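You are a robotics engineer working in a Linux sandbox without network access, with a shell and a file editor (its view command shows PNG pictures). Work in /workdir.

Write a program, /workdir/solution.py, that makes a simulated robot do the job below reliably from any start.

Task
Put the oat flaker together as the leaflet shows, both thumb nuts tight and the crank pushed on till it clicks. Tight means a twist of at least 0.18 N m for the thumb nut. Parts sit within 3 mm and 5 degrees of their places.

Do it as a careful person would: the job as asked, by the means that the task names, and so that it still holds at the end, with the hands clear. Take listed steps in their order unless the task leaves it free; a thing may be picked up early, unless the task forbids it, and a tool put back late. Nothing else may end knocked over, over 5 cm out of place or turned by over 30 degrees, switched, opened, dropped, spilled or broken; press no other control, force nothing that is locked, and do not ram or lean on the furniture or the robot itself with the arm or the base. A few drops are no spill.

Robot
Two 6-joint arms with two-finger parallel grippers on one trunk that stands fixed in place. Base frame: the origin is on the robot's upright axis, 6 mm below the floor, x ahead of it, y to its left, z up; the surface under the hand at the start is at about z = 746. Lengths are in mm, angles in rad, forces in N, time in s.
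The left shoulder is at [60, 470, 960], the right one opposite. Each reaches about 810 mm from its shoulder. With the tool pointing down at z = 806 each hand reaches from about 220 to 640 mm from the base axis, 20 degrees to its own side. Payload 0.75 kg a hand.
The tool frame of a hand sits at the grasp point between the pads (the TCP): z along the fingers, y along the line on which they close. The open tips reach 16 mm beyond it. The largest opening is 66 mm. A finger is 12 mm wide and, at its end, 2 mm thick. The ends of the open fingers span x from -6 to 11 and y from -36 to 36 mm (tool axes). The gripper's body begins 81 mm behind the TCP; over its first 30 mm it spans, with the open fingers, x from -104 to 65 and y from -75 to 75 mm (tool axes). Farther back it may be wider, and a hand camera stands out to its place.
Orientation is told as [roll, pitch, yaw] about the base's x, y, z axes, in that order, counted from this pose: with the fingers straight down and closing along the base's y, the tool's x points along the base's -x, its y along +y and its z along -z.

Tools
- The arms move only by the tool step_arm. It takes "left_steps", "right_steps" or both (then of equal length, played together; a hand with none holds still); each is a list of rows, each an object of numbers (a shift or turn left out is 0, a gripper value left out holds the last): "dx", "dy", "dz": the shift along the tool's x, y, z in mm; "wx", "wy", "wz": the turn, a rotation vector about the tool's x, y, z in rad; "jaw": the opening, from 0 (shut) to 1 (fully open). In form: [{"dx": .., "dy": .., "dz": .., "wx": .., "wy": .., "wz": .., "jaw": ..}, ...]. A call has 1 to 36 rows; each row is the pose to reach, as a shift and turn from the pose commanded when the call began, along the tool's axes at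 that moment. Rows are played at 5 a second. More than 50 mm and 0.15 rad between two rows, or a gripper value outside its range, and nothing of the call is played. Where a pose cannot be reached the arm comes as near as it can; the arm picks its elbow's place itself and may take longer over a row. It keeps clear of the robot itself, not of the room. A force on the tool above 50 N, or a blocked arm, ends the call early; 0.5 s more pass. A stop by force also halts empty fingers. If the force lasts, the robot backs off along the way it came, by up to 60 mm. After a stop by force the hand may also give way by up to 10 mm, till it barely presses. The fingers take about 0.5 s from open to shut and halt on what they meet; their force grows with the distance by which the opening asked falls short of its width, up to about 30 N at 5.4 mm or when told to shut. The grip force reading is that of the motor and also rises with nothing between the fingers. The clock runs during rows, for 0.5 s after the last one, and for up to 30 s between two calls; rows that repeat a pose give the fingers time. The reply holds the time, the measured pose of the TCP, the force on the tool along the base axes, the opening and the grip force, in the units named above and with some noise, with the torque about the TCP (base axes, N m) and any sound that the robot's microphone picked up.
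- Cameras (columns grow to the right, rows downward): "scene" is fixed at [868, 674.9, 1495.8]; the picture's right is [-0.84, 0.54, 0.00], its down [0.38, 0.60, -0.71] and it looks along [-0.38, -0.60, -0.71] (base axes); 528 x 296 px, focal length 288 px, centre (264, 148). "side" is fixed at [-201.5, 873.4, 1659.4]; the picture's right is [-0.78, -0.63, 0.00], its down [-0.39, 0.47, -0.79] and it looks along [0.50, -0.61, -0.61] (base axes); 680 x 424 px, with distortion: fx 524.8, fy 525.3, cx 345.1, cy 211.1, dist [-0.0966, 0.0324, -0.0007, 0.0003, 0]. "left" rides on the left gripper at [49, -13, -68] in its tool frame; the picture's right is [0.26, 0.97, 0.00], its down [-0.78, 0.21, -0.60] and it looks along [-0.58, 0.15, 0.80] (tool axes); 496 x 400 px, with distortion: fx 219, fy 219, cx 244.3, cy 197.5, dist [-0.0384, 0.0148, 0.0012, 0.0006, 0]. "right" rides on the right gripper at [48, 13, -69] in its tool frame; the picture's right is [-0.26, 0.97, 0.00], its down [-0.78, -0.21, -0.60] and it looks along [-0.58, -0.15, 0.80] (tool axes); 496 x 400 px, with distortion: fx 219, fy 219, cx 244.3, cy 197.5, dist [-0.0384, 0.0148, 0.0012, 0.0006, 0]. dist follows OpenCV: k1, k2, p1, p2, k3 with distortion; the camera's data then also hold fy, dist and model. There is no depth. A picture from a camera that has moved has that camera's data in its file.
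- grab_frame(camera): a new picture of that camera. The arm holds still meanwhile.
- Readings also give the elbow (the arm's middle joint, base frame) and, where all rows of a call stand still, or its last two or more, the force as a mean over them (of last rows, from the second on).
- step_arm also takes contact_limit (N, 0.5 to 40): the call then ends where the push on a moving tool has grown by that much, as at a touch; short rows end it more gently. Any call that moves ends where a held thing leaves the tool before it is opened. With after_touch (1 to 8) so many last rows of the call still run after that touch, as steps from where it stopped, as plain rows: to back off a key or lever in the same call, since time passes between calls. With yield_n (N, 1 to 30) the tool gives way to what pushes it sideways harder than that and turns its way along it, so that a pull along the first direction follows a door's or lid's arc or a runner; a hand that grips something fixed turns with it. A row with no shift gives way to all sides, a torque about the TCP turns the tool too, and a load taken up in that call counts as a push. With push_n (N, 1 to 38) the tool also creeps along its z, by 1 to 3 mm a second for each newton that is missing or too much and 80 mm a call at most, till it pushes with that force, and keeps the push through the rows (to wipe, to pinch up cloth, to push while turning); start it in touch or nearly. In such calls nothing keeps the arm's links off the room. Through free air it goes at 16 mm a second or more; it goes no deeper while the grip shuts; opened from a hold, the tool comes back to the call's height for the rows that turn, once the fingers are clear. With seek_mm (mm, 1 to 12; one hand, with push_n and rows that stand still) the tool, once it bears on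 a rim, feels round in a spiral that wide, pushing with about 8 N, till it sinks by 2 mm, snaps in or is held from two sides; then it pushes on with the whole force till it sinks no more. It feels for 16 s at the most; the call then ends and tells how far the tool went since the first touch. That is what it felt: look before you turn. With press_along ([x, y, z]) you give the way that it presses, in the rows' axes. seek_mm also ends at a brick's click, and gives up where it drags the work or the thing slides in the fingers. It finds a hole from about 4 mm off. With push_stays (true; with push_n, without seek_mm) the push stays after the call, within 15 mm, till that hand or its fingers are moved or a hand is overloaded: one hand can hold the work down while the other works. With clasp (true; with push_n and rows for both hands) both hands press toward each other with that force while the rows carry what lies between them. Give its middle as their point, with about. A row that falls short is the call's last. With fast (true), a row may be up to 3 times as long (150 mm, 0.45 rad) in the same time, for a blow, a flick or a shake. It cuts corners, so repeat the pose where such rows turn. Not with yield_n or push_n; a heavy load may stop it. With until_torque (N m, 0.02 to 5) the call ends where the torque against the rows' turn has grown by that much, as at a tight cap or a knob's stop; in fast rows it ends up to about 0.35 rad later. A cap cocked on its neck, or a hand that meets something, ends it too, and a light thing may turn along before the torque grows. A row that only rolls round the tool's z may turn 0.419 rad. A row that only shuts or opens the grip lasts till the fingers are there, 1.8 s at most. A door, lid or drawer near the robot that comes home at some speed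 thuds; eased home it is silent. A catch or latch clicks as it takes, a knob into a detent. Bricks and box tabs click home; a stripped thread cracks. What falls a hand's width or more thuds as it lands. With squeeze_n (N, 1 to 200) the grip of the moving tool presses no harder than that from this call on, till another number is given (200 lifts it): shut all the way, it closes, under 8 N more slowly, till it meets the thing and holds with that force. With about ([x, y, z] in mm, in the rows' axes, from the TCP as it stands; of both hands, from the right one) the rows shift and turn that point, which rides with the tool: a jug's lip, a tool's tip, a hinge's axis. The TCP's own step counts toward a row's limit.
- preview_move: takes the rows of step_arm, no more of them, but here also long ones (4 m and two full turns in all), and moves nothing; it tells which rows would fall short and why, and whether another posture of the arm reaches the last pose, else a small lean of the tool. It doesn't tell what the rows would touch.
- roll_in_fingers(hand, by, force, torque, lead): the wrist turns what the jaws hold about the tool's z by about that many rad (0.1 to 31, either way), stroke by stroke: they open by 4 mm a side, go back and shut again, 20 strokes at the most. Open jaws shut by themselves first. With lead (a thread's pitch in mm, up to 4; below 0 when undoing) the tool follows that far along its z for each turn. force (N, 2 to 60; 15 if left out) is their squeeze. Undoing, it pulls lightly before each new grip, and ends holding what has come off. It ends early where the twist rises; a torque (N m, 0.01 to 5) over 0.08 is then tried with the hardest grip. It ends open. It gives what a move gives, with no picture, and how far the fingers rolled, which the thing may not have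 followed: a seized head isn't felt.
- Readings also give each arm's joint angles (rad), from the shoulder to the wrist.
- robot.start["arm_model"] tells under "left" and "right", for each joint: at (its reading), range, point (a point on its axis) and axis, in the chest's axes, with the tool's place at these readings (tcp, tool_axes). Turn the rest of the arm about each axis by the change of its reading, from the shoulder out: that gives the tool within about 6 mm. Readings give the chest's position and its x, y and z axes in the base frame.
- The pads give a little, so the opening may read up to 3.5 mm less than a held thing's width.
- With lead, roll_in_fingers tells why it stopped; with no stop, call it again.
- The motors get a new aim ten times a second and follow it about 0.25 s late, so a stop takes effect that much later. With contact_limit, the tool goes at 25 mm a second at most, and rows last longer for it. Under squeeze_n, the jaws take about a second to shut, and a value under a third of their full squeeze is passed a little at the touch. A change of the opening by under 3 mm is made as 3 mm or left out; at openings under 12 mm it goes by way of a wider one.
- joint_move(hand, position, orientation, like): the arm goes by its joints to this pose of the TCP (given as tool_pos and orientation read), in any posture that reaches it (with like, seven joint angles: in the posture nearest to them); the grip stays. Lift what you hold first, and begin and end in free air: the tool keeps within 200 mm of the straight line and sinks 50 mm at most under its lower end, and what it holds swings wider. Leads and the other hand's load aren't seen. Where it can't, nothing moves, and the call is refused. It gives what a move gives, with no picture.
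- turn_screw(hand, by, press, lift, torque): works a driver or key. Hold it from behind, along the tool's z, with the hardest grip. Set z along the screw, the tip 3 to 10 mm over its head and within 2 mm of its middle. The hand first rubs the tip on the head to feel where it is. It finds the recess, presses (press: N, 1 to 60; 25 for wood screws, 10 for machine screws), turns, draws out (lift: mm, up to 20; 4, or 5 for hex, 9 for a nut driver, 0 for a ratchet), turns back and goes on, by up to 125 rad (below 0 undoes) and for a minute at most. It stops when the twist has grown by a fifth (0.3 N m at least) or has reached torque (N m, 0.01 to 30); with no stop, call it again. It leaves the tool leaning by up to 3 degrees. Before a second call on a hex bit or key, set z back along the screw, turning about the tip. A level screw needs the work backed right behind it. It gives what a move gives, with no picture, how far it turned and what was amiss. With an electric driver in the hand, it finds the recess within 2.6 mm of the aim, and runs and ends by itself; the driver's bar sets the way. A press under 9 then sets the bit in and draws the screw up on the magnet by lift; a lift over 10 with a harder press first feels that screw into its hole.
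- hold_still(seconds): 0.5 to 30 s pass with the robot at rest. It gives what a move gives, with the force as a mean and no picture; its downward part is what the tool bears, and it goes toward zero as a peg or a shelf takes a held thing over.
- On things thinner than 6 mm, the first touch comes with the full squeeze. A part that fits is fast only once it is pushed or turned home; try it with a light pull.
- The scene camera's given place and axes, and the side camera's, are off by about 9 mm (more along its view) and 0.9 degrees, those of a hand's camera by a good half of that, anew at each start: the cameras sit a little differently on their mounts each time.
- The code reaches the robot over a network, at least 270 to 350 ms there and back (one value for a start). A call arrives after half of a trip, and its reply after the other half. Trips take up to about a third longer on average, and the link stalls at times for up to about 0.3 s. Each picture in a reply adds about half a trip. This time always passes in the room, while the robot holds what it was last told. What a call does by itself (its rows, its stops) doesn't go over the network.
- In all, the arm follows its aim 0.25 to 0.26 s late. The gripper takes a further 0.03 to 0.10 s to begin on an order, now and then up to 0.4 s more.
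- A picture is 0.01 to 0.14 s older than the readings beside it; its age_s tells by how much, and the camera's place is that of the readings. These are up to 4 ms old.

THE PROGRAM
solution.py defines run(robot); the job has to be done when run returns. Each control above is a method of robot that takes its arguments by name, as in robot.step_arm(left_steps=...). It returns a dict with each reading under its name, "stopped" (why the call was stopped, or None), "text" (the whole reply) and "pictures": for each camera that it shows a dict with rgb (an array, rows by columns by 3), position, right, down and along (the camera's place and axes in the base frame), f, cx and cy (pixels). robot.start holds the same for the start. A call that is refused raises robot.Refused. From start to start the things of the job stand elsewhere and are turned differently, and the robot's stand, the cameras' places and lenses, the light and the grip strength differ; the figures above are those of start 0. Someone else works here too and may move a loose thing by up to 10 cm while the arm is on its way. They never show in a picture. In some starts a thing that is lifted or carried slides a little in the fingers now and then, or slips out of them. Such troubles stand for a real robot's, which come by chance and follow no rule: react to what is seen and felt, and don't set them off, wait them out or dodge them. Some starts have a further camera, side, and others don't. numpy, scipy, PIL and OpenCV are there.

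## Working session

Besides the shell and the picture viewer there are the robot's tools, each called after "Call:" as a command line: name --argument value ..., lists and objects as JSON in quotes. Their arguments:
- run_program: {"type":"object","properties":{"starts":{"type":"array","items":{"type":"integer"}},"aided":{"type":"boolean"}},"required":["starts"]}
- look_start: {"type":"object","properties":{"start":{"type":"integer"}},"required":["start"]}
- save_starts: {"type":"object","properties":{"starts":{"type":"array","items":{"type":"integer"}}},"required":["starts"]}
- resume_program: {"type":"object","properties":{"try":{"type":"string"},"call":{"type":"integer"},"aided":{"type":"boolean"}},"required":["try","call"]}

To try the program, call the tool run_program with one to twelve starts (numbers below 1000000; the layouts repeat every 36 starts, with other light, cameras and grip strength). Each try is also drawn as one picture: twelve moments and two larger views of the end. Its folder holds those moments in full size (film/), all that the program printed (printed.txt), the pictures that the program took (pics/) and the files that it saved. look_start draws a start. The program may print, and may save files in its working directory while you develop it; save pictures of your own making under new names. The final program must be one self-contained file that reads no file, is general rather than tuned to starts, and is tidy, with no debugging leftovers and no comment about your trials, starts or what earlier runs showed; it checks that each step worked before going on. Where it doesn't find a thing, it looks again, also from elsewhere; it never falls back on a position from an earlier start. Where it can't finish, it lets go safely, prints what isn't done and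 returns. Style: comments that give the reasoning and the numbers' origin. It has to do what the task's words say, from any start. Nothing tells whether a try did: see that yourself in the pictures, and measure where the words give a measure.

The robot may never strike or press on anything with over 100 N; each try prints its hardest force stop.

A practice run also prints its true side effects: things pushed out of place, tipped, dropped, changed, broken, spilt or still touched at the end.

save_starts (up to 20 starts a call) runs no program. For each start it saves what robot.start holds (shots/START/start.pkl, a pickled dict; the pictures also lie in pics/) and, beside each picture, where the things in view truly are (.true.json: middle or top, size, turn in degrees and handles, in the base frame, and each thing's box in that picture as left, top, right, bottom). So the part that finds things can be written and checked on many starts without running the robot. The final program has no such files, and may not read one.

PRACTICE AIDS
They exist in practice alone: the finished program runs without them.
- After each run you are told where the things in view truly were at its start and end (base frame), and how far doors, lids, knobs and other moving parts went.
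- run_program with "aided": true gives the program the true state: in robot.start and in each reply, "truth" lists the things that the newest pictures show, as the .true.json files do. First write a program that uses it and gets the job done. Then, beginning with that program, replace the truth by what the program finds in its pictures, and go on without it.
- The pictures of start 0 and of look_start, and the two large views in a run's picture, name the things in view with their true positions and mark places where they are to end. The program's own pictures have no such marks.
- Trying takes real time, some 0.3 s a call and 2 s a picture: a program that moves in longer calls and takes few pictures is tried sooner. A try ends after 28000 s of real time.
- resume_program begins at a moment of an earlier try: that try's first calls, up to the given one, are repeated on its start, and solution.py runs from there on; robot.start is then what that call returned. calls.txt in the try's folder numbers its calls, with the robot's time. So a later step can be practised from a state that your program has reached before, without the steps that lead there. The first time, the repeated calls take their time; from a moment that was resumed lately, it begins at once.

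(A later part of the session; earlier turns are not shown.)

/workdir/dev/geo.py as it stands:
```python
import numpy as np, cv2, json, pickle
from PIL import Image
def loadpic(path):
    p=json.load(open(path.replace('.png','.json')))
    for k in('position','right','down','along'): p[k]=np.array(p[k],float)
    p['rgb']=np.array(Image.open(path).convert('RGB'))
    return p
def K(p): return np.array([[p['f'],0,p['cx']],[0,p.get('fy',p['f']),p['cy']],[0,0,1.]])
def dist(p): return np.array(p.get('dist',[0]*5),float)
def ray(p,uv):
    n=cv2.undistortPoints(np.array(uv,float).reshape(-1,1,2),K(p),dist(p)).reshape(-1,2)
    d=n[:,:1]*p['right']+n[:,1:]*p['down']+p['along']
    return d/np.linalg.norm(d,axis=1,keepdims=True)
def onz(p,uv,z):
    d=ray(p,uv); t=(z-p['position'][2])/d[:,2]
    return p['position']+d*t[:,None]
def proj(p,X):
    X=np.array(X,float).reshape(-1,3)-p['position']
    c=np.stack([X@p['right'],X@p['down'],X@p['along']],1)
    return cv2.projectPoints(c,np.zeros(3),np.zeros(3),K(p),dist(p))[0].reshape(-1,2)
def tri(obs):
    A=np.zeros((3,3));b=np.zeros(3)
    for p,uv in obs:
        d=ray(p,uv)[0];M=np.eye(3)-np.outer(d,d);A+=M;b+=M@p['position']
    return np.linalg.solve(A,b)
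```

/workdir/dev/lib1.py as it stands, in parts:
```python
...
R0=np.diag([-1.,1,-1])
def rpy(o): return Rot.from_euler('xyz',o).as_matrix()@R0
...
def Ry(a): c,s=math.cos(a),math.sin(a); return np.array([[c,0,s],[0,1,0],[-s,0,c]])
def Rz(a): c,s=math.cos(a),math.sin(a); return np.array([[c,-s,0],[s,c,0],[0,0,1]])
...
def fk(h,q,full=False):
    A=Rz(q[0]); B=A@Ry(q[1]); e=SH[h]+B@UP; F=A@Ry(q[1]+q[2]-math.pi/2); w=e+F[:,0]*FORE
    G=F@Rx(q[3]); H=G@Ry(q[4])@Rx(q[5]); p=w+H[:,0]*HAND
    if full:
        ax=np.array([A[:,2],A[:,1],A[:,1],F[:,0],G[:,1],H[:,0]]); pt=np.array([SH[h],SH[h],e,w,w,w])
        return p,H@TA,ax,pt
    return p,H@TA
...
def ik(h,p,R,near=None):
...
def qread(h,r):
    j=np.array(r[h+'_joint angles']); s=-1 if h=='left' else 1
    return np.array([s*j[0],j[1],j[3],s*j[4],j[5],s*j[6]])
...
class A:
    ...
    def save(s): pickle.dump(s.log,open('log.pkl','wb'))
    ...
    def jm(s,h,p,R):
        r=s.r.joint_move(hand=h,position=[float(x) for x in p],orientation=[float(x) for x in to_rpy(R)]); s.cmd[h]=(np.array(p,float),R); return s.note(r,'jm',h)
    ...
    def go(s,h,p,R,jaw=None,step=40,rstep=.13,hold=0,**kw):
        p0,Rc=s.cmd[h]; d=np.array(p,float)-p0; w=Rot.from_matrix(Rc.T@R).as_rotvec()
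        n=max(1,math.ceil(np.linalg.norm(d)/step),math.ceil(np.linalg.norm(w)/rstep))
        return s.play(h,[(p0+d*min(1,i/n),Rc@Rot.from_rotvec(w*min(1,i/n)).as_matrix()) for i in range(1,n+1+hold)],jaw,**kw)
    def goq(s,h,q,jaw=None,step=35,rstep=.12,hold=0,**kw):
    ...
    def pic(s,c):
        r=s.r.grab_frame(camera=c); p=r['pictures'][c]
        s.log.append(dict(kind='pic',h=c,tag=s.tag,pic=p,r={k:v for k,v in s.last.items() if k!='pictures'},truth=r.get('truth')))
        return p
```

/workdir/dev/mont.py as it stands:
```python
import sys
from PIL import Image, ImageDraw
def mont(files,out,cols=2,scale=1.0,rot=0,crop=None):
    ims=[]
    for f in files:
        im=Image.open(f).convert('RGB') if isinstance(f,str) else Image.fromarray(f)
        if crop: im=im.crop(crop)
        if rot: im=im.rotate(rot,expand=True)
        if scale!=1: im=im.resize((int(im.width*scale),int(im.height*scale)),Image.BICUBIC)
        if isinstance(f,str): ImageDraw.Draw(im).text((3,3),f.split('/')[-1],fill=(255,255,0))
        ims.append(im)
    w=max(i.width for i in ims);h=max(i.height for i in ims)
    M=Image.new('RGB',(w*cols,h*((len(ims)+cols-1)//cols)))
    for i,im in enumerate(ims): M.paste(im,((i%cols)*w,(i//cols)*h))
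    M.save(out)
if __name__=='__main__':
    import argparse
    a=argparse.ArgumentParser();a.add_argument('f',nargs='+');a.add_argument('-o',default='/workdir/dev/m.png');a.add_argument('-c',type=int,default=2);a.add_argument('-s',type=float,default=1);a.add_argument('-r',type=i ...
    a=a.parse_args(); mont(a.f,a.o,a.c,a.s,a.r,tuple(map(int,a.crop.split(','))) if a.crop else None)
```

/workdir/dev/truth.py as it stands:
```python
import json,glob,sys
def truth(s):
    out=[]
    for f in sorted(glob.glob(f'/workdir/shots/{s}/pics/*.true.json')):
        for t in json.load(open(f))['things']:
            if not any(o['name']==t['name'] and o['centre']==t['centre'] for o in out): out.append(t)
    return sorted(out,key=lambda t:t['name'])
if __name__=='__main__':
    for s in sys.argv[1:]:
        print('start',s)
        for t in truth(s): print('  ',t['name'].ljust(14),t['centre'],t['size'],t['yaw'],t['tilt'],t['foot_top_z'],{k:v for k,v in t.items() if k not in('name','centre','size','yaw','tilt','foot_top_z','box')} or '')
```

```bash
cd /workdir; python3 - <<'E'
import sys; sys.path.insert(0,'dev')
from geo import *
from mont import mont
from truth import truth
for s in list(range(38))+[72,73]:
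    o=[]
    for c in('left','right'):
        p=loadpic(f'shots/{s}/pics/000_{c}.png'); g=p['rgb'].astype(np.float32).mean(2)
        hp=g-cv2.GaussianBlur(g,(0,0),1.5); noise=np.median(np.abs(hp[:80]))*1.48
        g1=cv2.GaussianBlur(g,(0,0),.5);g3=cv2.GaussianBlur(g,(0,0),2.5)
        gr=lambda a:np.hypot(cv2.Sobel(a,5,1,0),cv2.Sobel(a,5,0,1))
        m=gr(g3)>np.percentile(gr(g3),98)
        o.append('%s noise %.1f sharp %.2f bright %3d rgb %s'%(c,noise,np.percentile(gr(g1)[m],90)/np.percentile(gr(g3)[m],90),np.percentile(g,75),np.round(np.median(p['rgb'][30:90].reshape(-1,3),0)/np.median(g[30:90]),2)))
    T=truth(s); print(s,*o,[t['size'][2] for t in T if t['name']=='long roller'])
E
```

```text
0 left noise 2.3 sharp 2.96 bright 117 rgb [1.01 0.98 1.01] right noise 0.9 sharp 2.47 bright 113 rgb [1.   1.05 0.94] [152.0]
1 left noise 0.8 sharp 2.12 bright 136 rgb [0.97 1.01 1.09] right noise 1.0 sharp 2.14 bright 144 rgb [0.95 1.04 1.01] [155.0]
2 left noise 0.9 sharp 2.49 bright 125 rgb [1.09 0.97 0.98] right noise 1.2 sharp 2.54 bright 128 rgb [0.98 1.07 0.97] [153.0]
3 left noise 1.0 sharp 2.78 bright 138 rgb [1.04 0.99 0.99] right noise 0.6 sharp 2.22 bright 136 rgb [1.   0.99 1.  ] [151.0]
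4 left noise 2.2 sharp 2.72 bright 147 rgb [0.99 0.97 1.06] right noise 1.2 sharp 2.05 bright 164 rgb [1.02 1.02 0.87] [157.0]
5 left noise 0.8 sharp 2.39 bright 111 rgb [0.97 1.   1.03] right noise 1.5 sharp 2.74 bright 131 rgb [1.   0.99 0.99] [157.0]
6 left noise 1.2 sharp 3.09 bright 109 rgb [1.05 0.99 0.96] right noise 1.6 sharp 2.38 bright 138 rgb [1.02 1.03 0.96] [148.0]
7 left noise 1.9 sharp 2.84 bright 124 rgb [0.91 1.05 1.03] right noise 2.6 sharp 2.37 bright 126 rgb [0.96 1.02 1.  ] [157.0]
8 left noise 0.8 sharp 2.61 bright 126 rgb [0.97 1.06 1.01] right noise 1.6 sharp 2.69 bright 119 rgb [0.93 1.02 1.02] [151.0]
9 left noise 1.9 sharp 2.02 bright 102 rgb [0.96 0.97 1.06] right noise 2.2 sharp 2.50 bright 134 rgb [0.95 1.02 1.01] [155.0]
10 left noise 1.4 sharp 2.21 bright 107 rgb [0.95 1.03 0.99] right noise 0.9 sharp 2.59 bright 114 rgb [0.91 1.09 0.97] [149.0]
11 left noise 2.1 sharp 2.17 bright 120 rgb [0.93 1.03 0.97] right noise 1.2 sharp 2.66 bright 152 rgb [0.93 1.03 1.03] [152.0]
12 left noise 1.1 sharp 2.21 bright 130 rgb [0.97 0.97 1.06] right noise 1.0 sharp 2.47 bright 113 rgb [1.03 0.98 1.  ] [153.0]
13 left noise 0.9 sharp 2.56 bright 134 rgb [1.03 0.98 0.99] right noise 1.3 sharp 2.81 bright 114 rgb [1.02 1.07 0.8 ] [158.0]
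14 left noise 1.1 sharp 2.66 bright 140 rgb [1.07 1.04 0.98] right noise 1.9 sharp 2.03 bright 111 rgb [1.14 1.03 0.83] [148.0]
15 left noise 2.1 sharp 2.09 bright 137 rgb [1.02 1.01 0.97] right noise 1.9 sharp 2.74 bright 138 rgb [0.95 1.02 1.04] [148.0]
16 left noise 1.3 sharp 2.04 bright 144 rgb [1.03 1.   0.97] right noise 1.6 sharp 2.78 bright 161 rgb [1.03 1.01 0.95] [148.0]
17 left noise 1.7 sharp 2.59 bright 114 rgb [0.98 1.08 0.9 ] right noise 2.1 sharp 2.80 bright 114 rgb [0.95 1.01 1.  ] [159.0]
18 left noise 0.9 sharp 2.85 bright 123 rgb [1.03 1.01 0.99] right noise 0.8 sharp 2.60 bright 106 rgb [0.94 1.   1.06] [160.0]
19 left noise 1.6 sharp 2.64 bright 126 rgb [1.02 0.98 1.05] right noise 1.2 sharp 2.32 bright 125 rgb [0.87 1.04 1.09] [156.0]
20 left noise 0.7 sharp 2.30 bright 106 rgb [0.94 1.01 1.04] right noise 1.2 sharp 2.64 bright 110 rgb [1.   1.04 0.95] [156.0]
21 left noise 0.9 sharp 2.53 bright 111 rgb [1.02 0.99 0.97] right noise 1.4 sharp 2.91 bright 122 rgb [1.01 1.01 0.96] [149.0]
22 left noise 1.6 sharp 2.86 bright 129 rgb [1.02 1.04 0.91] right noise 1.8 sharp 2.28 bright 126 rgb [1.03 1.02 0.86] [158.0]
23 left noise 1.9 sharp 2.00 bright 131 rgb [0.94 1.   1.05] right noise 1.6 sharp 2.78 bright 120 rgb [0.91 0.98 1.15] [151.0]
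24 left noise 1.0 sharp 2.79 bright 159 rgb [1.01 1.03 0.96] right noise 2.4 sharp 2.60 bright 148 rgb [1.13 1.   0.86] [159.0]
25 left noise 2.1 sharp 2.61 bright 140 rgb [0.97 0.99 1.03] right noise 1.6 sharp 2.31 bright 143 rgb [0.97 1.01 1.04] [156.0]
26 left noise 1.2 sharp 2.68 bright 120 rgb [1.05 0.98 0.98] right noise 2.3 sharp 2.52 bright 125 rgb [0.96 1.   1.01] [159.0]
27 left noise 1.3 sharp 2.78 bright 130 rgb [1.06 0.99 0.97] right noise 1.1 sharp 3.04 bright 129 rgb [0.99 1.02 1.03] [157.0]
28 left noise 1.8 sharp 2.40 bright 107 rgb [0.99 0.99 1.01] right noise 2.1 sharp 2.61 bright 116 rgb [0.97 1.09 0.94] [156.0]
29 left noise 1.1 sharp 2.35 bright 118 rgb [1.01 0.99 1.  ] right noise 1.9 sharp 2.32 bright 116 rgb [1.   1.04 0.92] [158.0]
30 left noise 2.0 sharp 2.05 bright 130 rgb [0.98 1.01 1.01] right noise 1.5 sharp 2.94 bright 108 rgb [0.97 1.07 0.99] [152.0]
31 left noise 1.6 sharp 2.58 bright 132 rgb [1.06 1.   0.94] right noise 2.7 sharp 2.53 bright 126 rgb [0.97 1.11 0.93] [158.0]
32 left noise 1.0 sharp 2.70 bright 115 rgb [0.94 0.98 1.08] right noise 1.5 sharp 2.65 bright 150 rgb [1.04 1.03 0.93] [154.0]
33 left noise 1.1 sharp 2.46 bright 158 rgb [1.07 1.06 0.89] right noise 0.7 sharp 2.46 bright 138 rgb [0.95 1.   1.06] [148.0]
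34 left noise 0.9 sharp 2.27 bright 150 rgb [1.12 0.99 0.82] right noise 1.7 sharp 2.73 bright 124 rgb [0.98 1.05 0.97] [151.0]
35 left noise 2.3 sharp 2.44 bright 115 rgb [1.02 1.02 1.02] right noise 1.0 sharp 2.48 bright 140 rgb [0.98 1.03 1.04] [156.0]
36 left noise 2.1 sharp 2.60 bright 129 rgb [1.   1.   1.01] right noise 0.7 sharp 2.71 bright 131 rgb [0.98 1.04 0.99] [152.0]
37 left noise 1.0 sharp 2.41 bright 152 rgb [0.9  1.05 1.05] right noise 0.8 sharp 2.69 bright 139 rgb [0.96 0.98 1.03] [155.0]
72 left noise 0.8 sharp 2.19 bright 140 rgb [0.98 0.98 1.04] right noise 2.4 sharp 2.21 bright 152 rgb [0.92 1.03 1.05] [152.0]
73 left noise 1.1 sharp 2.30 bright 116 rgb [1.   1.04 0.97] right noise 2.2 sharp 2.85 bright 100 rgb [1.07 1.03 0.96] [155.0]
```

```bash
cd /workdir; cat >> dev/lib1.py <<'E'
QLO=np.array([-3.05,-1.81,.25,-3.0,-1.8,-3.0]); QHI=np.array([3.05,1.2,3.05,3.0,2.15,3.0])
def tool(az,tilt,roll=0): return Rz(az)@Ry(-tilt)@R0@Rz(roll)
def camtool(h):
    s=1 if h=='left' else -1
    a=np.array([-.58,.15*s,.8]); a/=np.linalg.norm(a); d=np.array([-.78,.21*s,-.6]); d-=a*(a@d); d/=np.linalg.norm(d)
    return np.array([49,-13*s,-68.]),np.stack([np.cross(d,a),d,a],1)
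def lookpose(h,X,R,dist,v=-.25):
    c,C=camtool(h); d=C@np.array([0,v,1.]); d/=np.linalg.norm(d)
    return np.array(X)-R@(c+d*dist)
def okq(q): return q is not None and (q>QLO).all() and (q<QHI).all() and q[2]>.55
E
cat > dev/ex4.py <<'E'
def run(robot):
    a=A(robot); rng=np.random.default_rng(1)
    T={}
    for t in robot.start['truth']: T.setdefault(t['name'],[]).append(np.array(t['centre']))
    z0=T['flaker side'][0][2]-62
    B=np.array([493,-18,z0+45]) if abs(z0-748)<2.5 else np.array([531,25,z0+45])
    print(z0,B,list(T))
    def safe(h,p,R,zmin):
        pts=[p+R@np.array(v) for v in [(0,36,16),(0,-36,16),(65,75,-81),(65,-75,-81),(-104,75,-81),(-104,-75,-81),(70,0,-60),(0,0,-200)]]
        return min(x[2] for x in pts)>zmin and max(x[0] for x in pts)<690 and min(x[0] for x in pts)>150
    for h,sg in(('left',1),('right',-1)):
        a.jm(h,[330,sg*330,1050],rpy([0,0,0]))
    for h,sg in(('left',1),('right',-1)):
        n=0; a.tag='base'
        while n<22:
            R=tool(-sg*rng.uniform(-.5,1.5),rng.uniform(-.3,1.5),(0 if n<10 else math.pi*rng.choice([1,.5,-.5]))+rng.uniform(-.4,.4))
            p=lookpose(h,B,R,rng.uniform(170,300),rng.uniform(-.45,-.2))
            q=ik(h,p,R)
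            if not okq(q) or abs(q[3])>1.7 or abs(q[4])<.25 or not safe(h,p,R,z0+175): continue
            up=fk(h,q); a.go(h,a.cmd[h][0]+[0,0,0],a.cmd[h][1]) if False else None
            q1=q.copy(); q1[1]-=.25; qq=ik(h,*a.cmd[h],qread(h,a.last)); qq[1]-=.25
            a.goq(h,qq,step=45,rstep=.14); a.goq(h,q1,step=45,rstep=.14); a.goq(h,q,hold=1); a.pic(h); n+=1
        for name in (['flaker side','bearing block','bearing clamp','top plate','thumb nut','flake cup','flaker brush'] if h=='left' else ['long roller','crank','hopper','hopper lid']):
            X=T[name][-1]; n=0; a.tag=name; tries=0
            while n<4 and tries<20000:
                tries+=1
                R=tool(rng.uniform(-1.5,1.5),rng.uniform(-.3,1.3),rng.uniform(-math.pi,math.pi))
                p=lookpose(h,X,R,rng.uniform(130,160+tries/100),rng.uniform(-.3,-.1))
                q=ik(h,p,R)
                if not okq(q) or abs(q[3])>1.7 or abs(q[4])<.25 or not safe(h,p,R,z0+(145 if h=='left' else 110 if 'hopper' in name else 65)): continue
                if h=='right' and not 'hopper' in name and max(p[0],(p+R@[-104,0,-81])[0])>X[0]+60: continue
                q1=q.copy(); q1[1]-=.25; qq=ik(h,*a.cmd[h],qread(h,a.last)); qq[1]-=.25
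                a.goq(h,qq,step=45,rstep=.14); a.goq(h,q1,step=45,rstep=.14); a.goq(h,q,hold=1); a.pic(h); n+=1
        qq=ik(h,*a.cmd[h],qread(h,a.last)); qq[1]-=.25; a.goq(h,qq)
        a.goq(h,ik(h,[330,sg*330,1050],rpy([0,0,0])))
    a.save()
E
cat dev/lib1.py dev/ex4.py > solution.py
```

```text
(no output)
```

Call:
run_program --starts '[18,8]' --aided true

```text
start 18: the program ran to its end; ended at 671 s after 361 calls; force stops 0; side effects: none; picture: runs/007_start18/film.png
truly, at the start (base frame, mm): flaker side middle [570.0, 389.0, 810.0], turned -90.0 degrees; bearing block middle [580.0, 259.0, 763.0], turned -90.0 degrees; bearing clamp middle [470.0, 260.0, 761.0], turned -90.0 degrees; flaker side middle [570.0, 329.0, 810.0], turned -90.0 degrees; bearing block middle [571.0, 202.0, 763.0], turned -67.0 degrees; bearing clamp middle [439.0, 209.0, 761.0], turned -59.0 degrees; flake cup middle [453.0, 380.0, 779.0], turned -90.0 degrees; top plate middle [363.0, 240.0, 760.0], turned -90.0 degrees; flaker brush middle [450.0, 312.0, 811.0], turned -90.0 degrees; short roller middle [330.0, -306.0, 775.0], turned -178.0 degrees; long roller middle [405.0, -315.0, 775.0], turned -178.0 degrees; hopper middle [518.0, -238.0, 796.0], turned 67.0 degrees; hopper lid middle [508.0, -384.0, 772.0], turned -116.0 degrees; thumb nut middle [294.0, 219.0, 757.0], turned 136.0 degrees; thumb nut middle [342.0, 417.0, 763.0], turned 99.0 degrees; crank middle [364.0, -445.0, 764.0], turned 2.0 degrees
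truly, at the end (base frame, mm): flaker side middle [570.0, 389.0, 810.0], turned -90.0 degrees; bearing block middle [580.0, 259.0, 763.0], turned -90.0 degrees; bearing clamp middle [470.0, 260.0, 761.0], turned -90.0 degrees; flaker side middle [570.0, 329.0, 810.0], turned -90.0 degrees; bearing block middle [571.0, 202.0, 763.0], turned -67.0 degrees; bearing clamp middle [439.0, 209.0, 761.0], turned -59.0 degrees; flake cup middle [453.0, 380.0, 779.0], turned -90.0 degrees; top plate middle [363.0, 240.0, 760.0], turned -90.0 degrees; flaker brush middle [450.0, 312.0, 811.0], turned -90.0 degrees; short roller middle [330.0, -306.0, 775.0], turned -178.0 degrees; long roller middle [405.0, -315.0, 775.0], turned -178.0 degrees; hopper middle [518.0, -238.0, 796.0], turned 67.0 degrees; hopper lid middle [508.0, -384.0, 772.0], turned -116.0 degrees; thumb nut middle [294.0, 219.0, 757.0], turned 136.0 degrees; thumb nut middle [342.0, 417.0, 763.0], turned 99.0 degrees; crank middle [364.0, -445.0, 764.0], turned 2.0 degrees
748.0 [493. -18. 793.] ['flaker side', 'bearing block', 'bearing clamp', 'flake cup', 'top plate', 'flaker brush', 'short roller', 'long roller', 'hopper', 'hopper lid', 'thumb nut', 'crank']

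start 8: the program ran to its end; ended at 747 s after 363 calls; force stops 0; side effects: none; picture: runs/007_start8/film.png
truly, at the start (base frame, mm): flaker side middle [508.0, 402.0, 805.0], turned -73.0 degrees; bearing block middle [508.0, 492.0, 755.0], turned 103.0 degrees; bearing clamp middle [536.0, 270.0, 758.0], turned -44.0 degrees; flaker side middle [525.0, 348.0, 805.0], turned -73.0 degrees; bearing block middle [570.0, 203.0, 760.0], turned -75.0 degrees; bearing clamp middle [473.0, 198.0, 758.0], turned -73.0 degrees; flake cup middle [405.0, 360.0, 775.0], turned -73.0 degrees; top plate middle [364.0, 209.0, 757.0], turned -73.0 degrees; flaker brush middle [422.0, 298.0, 805.0], turned -73.0 degrees; short roller middle [424.0, -270.0, 771.0], turned -169.0 degrees; long roller middle [496.0, -268.0, 771.0], turned -169.0 degrees; hopper middle [582.0, -171.0, 791.0], turned 62.0 degrees; hopper lid middle [648.0, -311.0, 768.0], turned -154.0 degrees; thumb nut middle [292.0, 323.0, 760.0], turned -69.0 degrees; thumb nut middle [310.0, 449.0, 754.0], turned -76.0 degrees; crank middle [477.0, -395.0, 761.0], turned 11.0 degrees
truly, at the end (base frame, mm): flaker side middle [508.0, 402.0, 805.0], turned -73.0 degrees; bearing block middle [508.0, 492.0, 755.0], turned 103.0 degrees; bearing clamp middle [536.0, 270.0, 758.0], turned -44.0 degrees; flaker side middle [525.0, 348.0, 805.0], turned -73.0 degrees; bearing block middle [570.0, 203.0, 760.0], turned -75.0 degrees; bearing clamp middle [473.0, 198.0, 758.0], turned -73.0 degrees; flake cup middle [405.0, 360.0, 775.0], turned -73.0 degrees; top plate middle [364.0, 209.0, 757.0], turned -73.0 degrees; flaker brush middle [422.0, 298.0, 805.0], turned -73.0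 degrees; short roller middle [424.0, -270.0, 771.0], turned -169.0 degrees; long roller middle [496.0, -268.0, 771.0], turned -169.0 degrees; hopper middle [582.0, -171.0, 791.0], turned 62.0 degrees; hopper lid middle [648.0, -311.0, 768.0], turned -154.0 degrees; thumb nut middle [292.0, 323.0, 760.0], turned -69.0 degrees; thumb nut middle [310.0, 449.0, 754.0], turned -76.0 degrees; crank middle [477.0, -395.0, 761.0], turned 11.0 degrees
743.0 [531.  25. 788.] ['flaker side', 'bearing block', 'bearing clamp', 'flake cup', 'top plate', 'flaker brush', 'short roller', 'long roller', 'hopper', 'hopper lid', 'thumb nut', 'crank']
```

```bash
cd /workdir; ls runs; cat runs/007*/printed.txt | head -20
```

```text
002_start1
004_start0
005_start0
006_start0
006_start1
007_start18
007_start8
748.0 [493. -18. 793.] ['flaker side', 'bearing block', 'bearing clamp', 'flake cup', 'top plate', 'flaker brush', 'short roller', 'long roller', 'hopper', 'hopper lid', 'thumb nut', 'crank']
743.0 [531.  25. 788.] ['flaker side', 'bearing block', 'bearing clamp', 'flake cup', 'top plate', 'flaker brush', 'short roller', 'long roller', 'hopper', 'hopper lid', 'thumb nut', 'crank']
```

```bash
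cd /workdir; ls -la --time-style=full-iso runs/007*/film.png runs/007*/solution.py; python3 - <<'E'
import sys,pickle; sys.path.insert(0,'dev')
from mont import mont
import cv2, numpy as np
L=[e for e in pickle.load(open('runs/007_start18/log.pkl','rb')) if e['kind']=='pic']
print([(i,e['tag']) for i,e in enumerate(L) if e['tag']!='base'])
def lab(i):
    im=L[i]['pic']['rgb'].copy(); cv2.putText(im,str(i),(2,25),0,.9,(255,255,0),2); return im
mont([lab(i) for i in range(20)],'dev/m.png',5,.7)
E
```

```text
-rw-r--r-- 1 agent agent 1142430 1970-01-01 00:00:00.000000000 +0000 runs/007_start18/film.png
-rw-r--r-- 1 agent agent    7749 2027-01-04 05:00:17.764228166 +0000 runs/007_start18/solution.py
-rw-r--r-- 1 agent agent 1253618 1970-01-01 00:00:00.000000000 +0000 runs/007_start8/film.png
-rw-r--r-- 1 agent agent    7749 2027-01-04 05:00:18.562505076 +0000 runs/007_start8/solution.py
[(22, 'flaker side'), (23, 'flaker side'), (24, 'flaker side'), (25, 'flaker side'), (26, 'bearing block'), (27, 'bearing block'), (28, 'bearing block'), (29, 'bearing block'), (30, 'bearing clamp'), (31, 'bearing clamp'), (32, 'bearing clamp'), (33, 'bearing clamp'), (34, 'top plate'), (35, 'top plate'), (36, 'top plate'), (37, 'top plate'), (38, 'thumb nut'), (39, 'thumb nut'), (40, 'thumb nut'), (41, 'thumb nut'), (42, 'flake cup'), (43, 'flake cup'), (44, 'flake cup'), (45, 'flake cup'), (46, 'flaker brush'), (47, 'flaker brush'), (48, 'flaker brush'), (49, 'flaker brush'), (72, 'long roller'), (73, 'long roller'), (74, 'long roller'), (75, 'long roller'), (76, 'crank'), (77, 'crank'), (78, 'crank'), (79, 'crank'), (80, 'hopper'), (81, 'hopper'), (82, 'hopper'), (83, 'hopper'), (84, 'hopper lid'), (85, 'hopper lid'), (86, 'hopper lid'), (87, 'hopper lid')]
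```

View /workdir/dev/m.png

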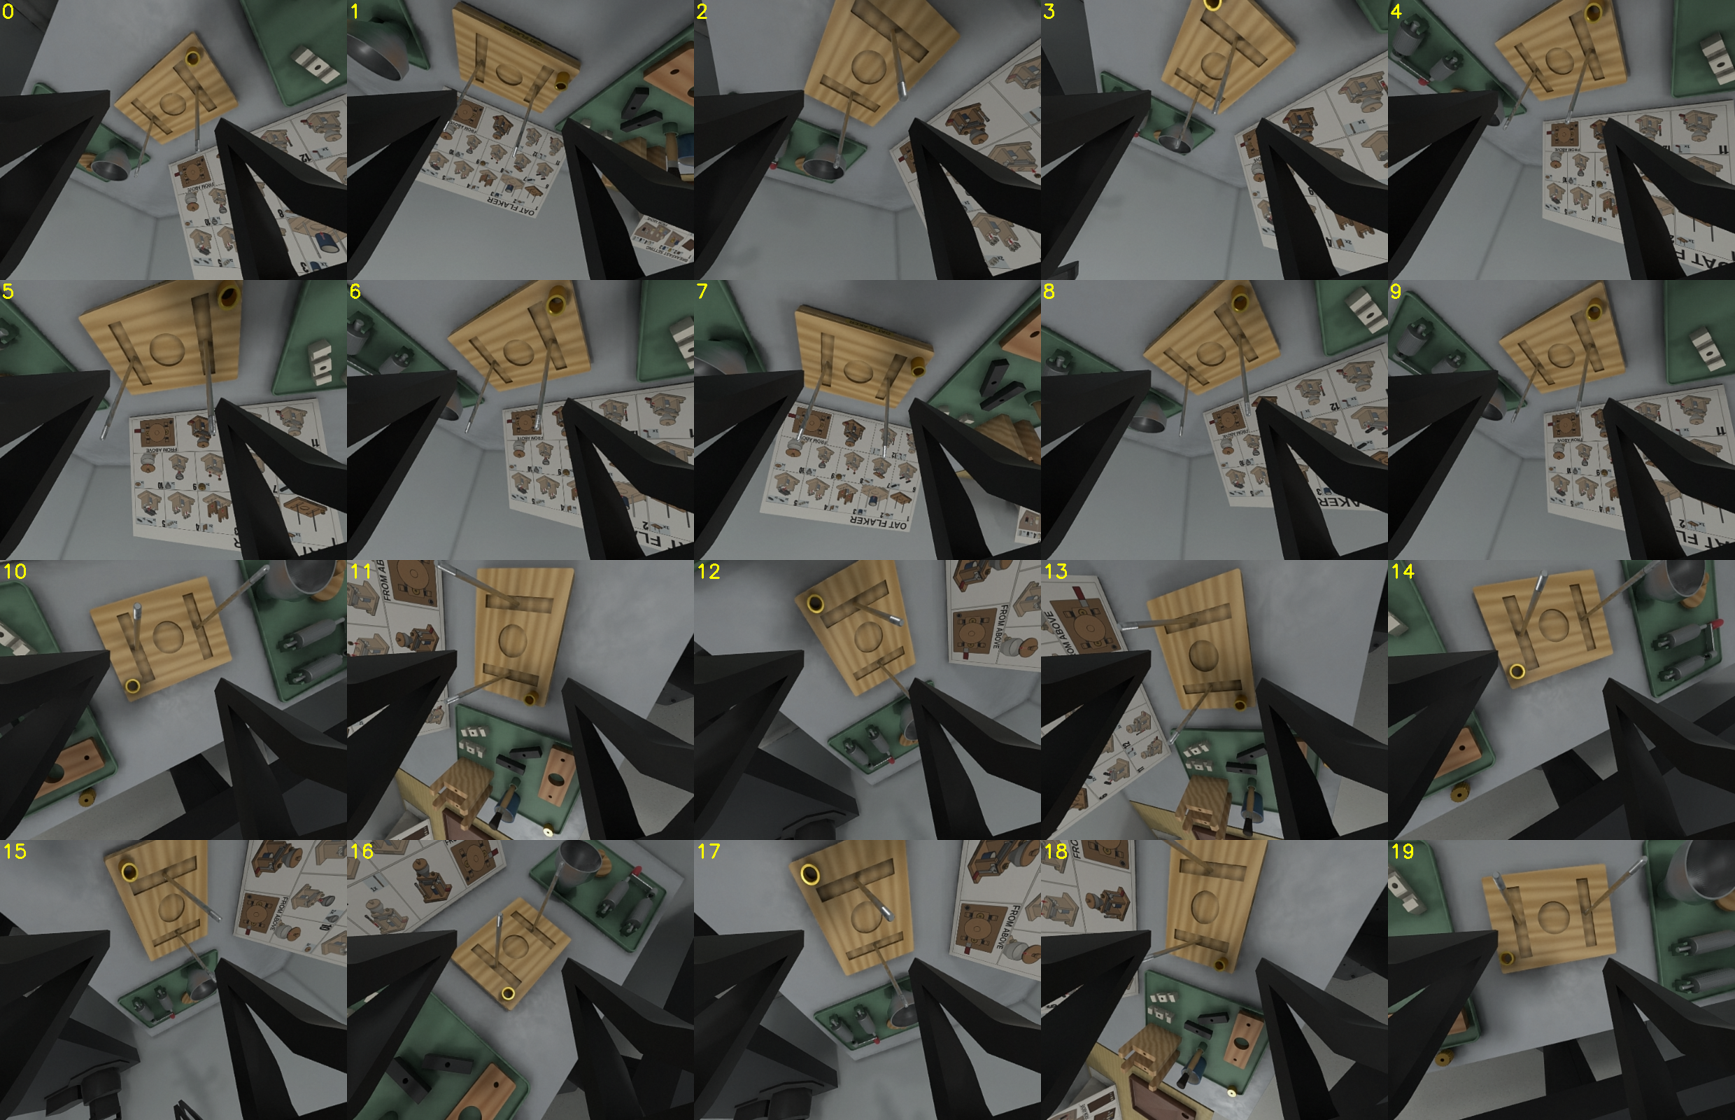

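```bash
cd /workdir; cat > dev/data.py <<'E'
import pickle,glob,numpy as np,cv2
def pics(run): return [e for e in pickle.load(open(glob.glob(f'/workdir/runs/{run}/log.pkl')[0],'rb')) if e['kind']=='pic']
def lab(L,i,crop=None,s=1,gain=1.4):
    im=np.clip(L[i]['pic']['rgb']*gain,0,255).astype(np.uint8)
    if crop: im=im[crop[1]:crop[3],crop[0]:crop[2]]
    im=cv2.resize(im,None,fx=s,fy=s,interpolation=cv2.INTER_CUBIC); cv2.putText(im,str(i),(2,20),0,.7,(255,255,0),2); return im
E
python3 - <<'E'
import sys; sys.path.insert(0,'dev')
from mont import mont
from data import *
L=pics('007_start18')
mont([lab(L,i,(130,50,370,250),1.6) for i in list(range(22,34))+[34,35,38,39,42,43,46,47]],'dev/m.png',5)
mont([lab(L,i,(110,40,390,260),1.7) for i in range(72,88)],'dev/m2.png',4)
E
```

```text
(no output)
```

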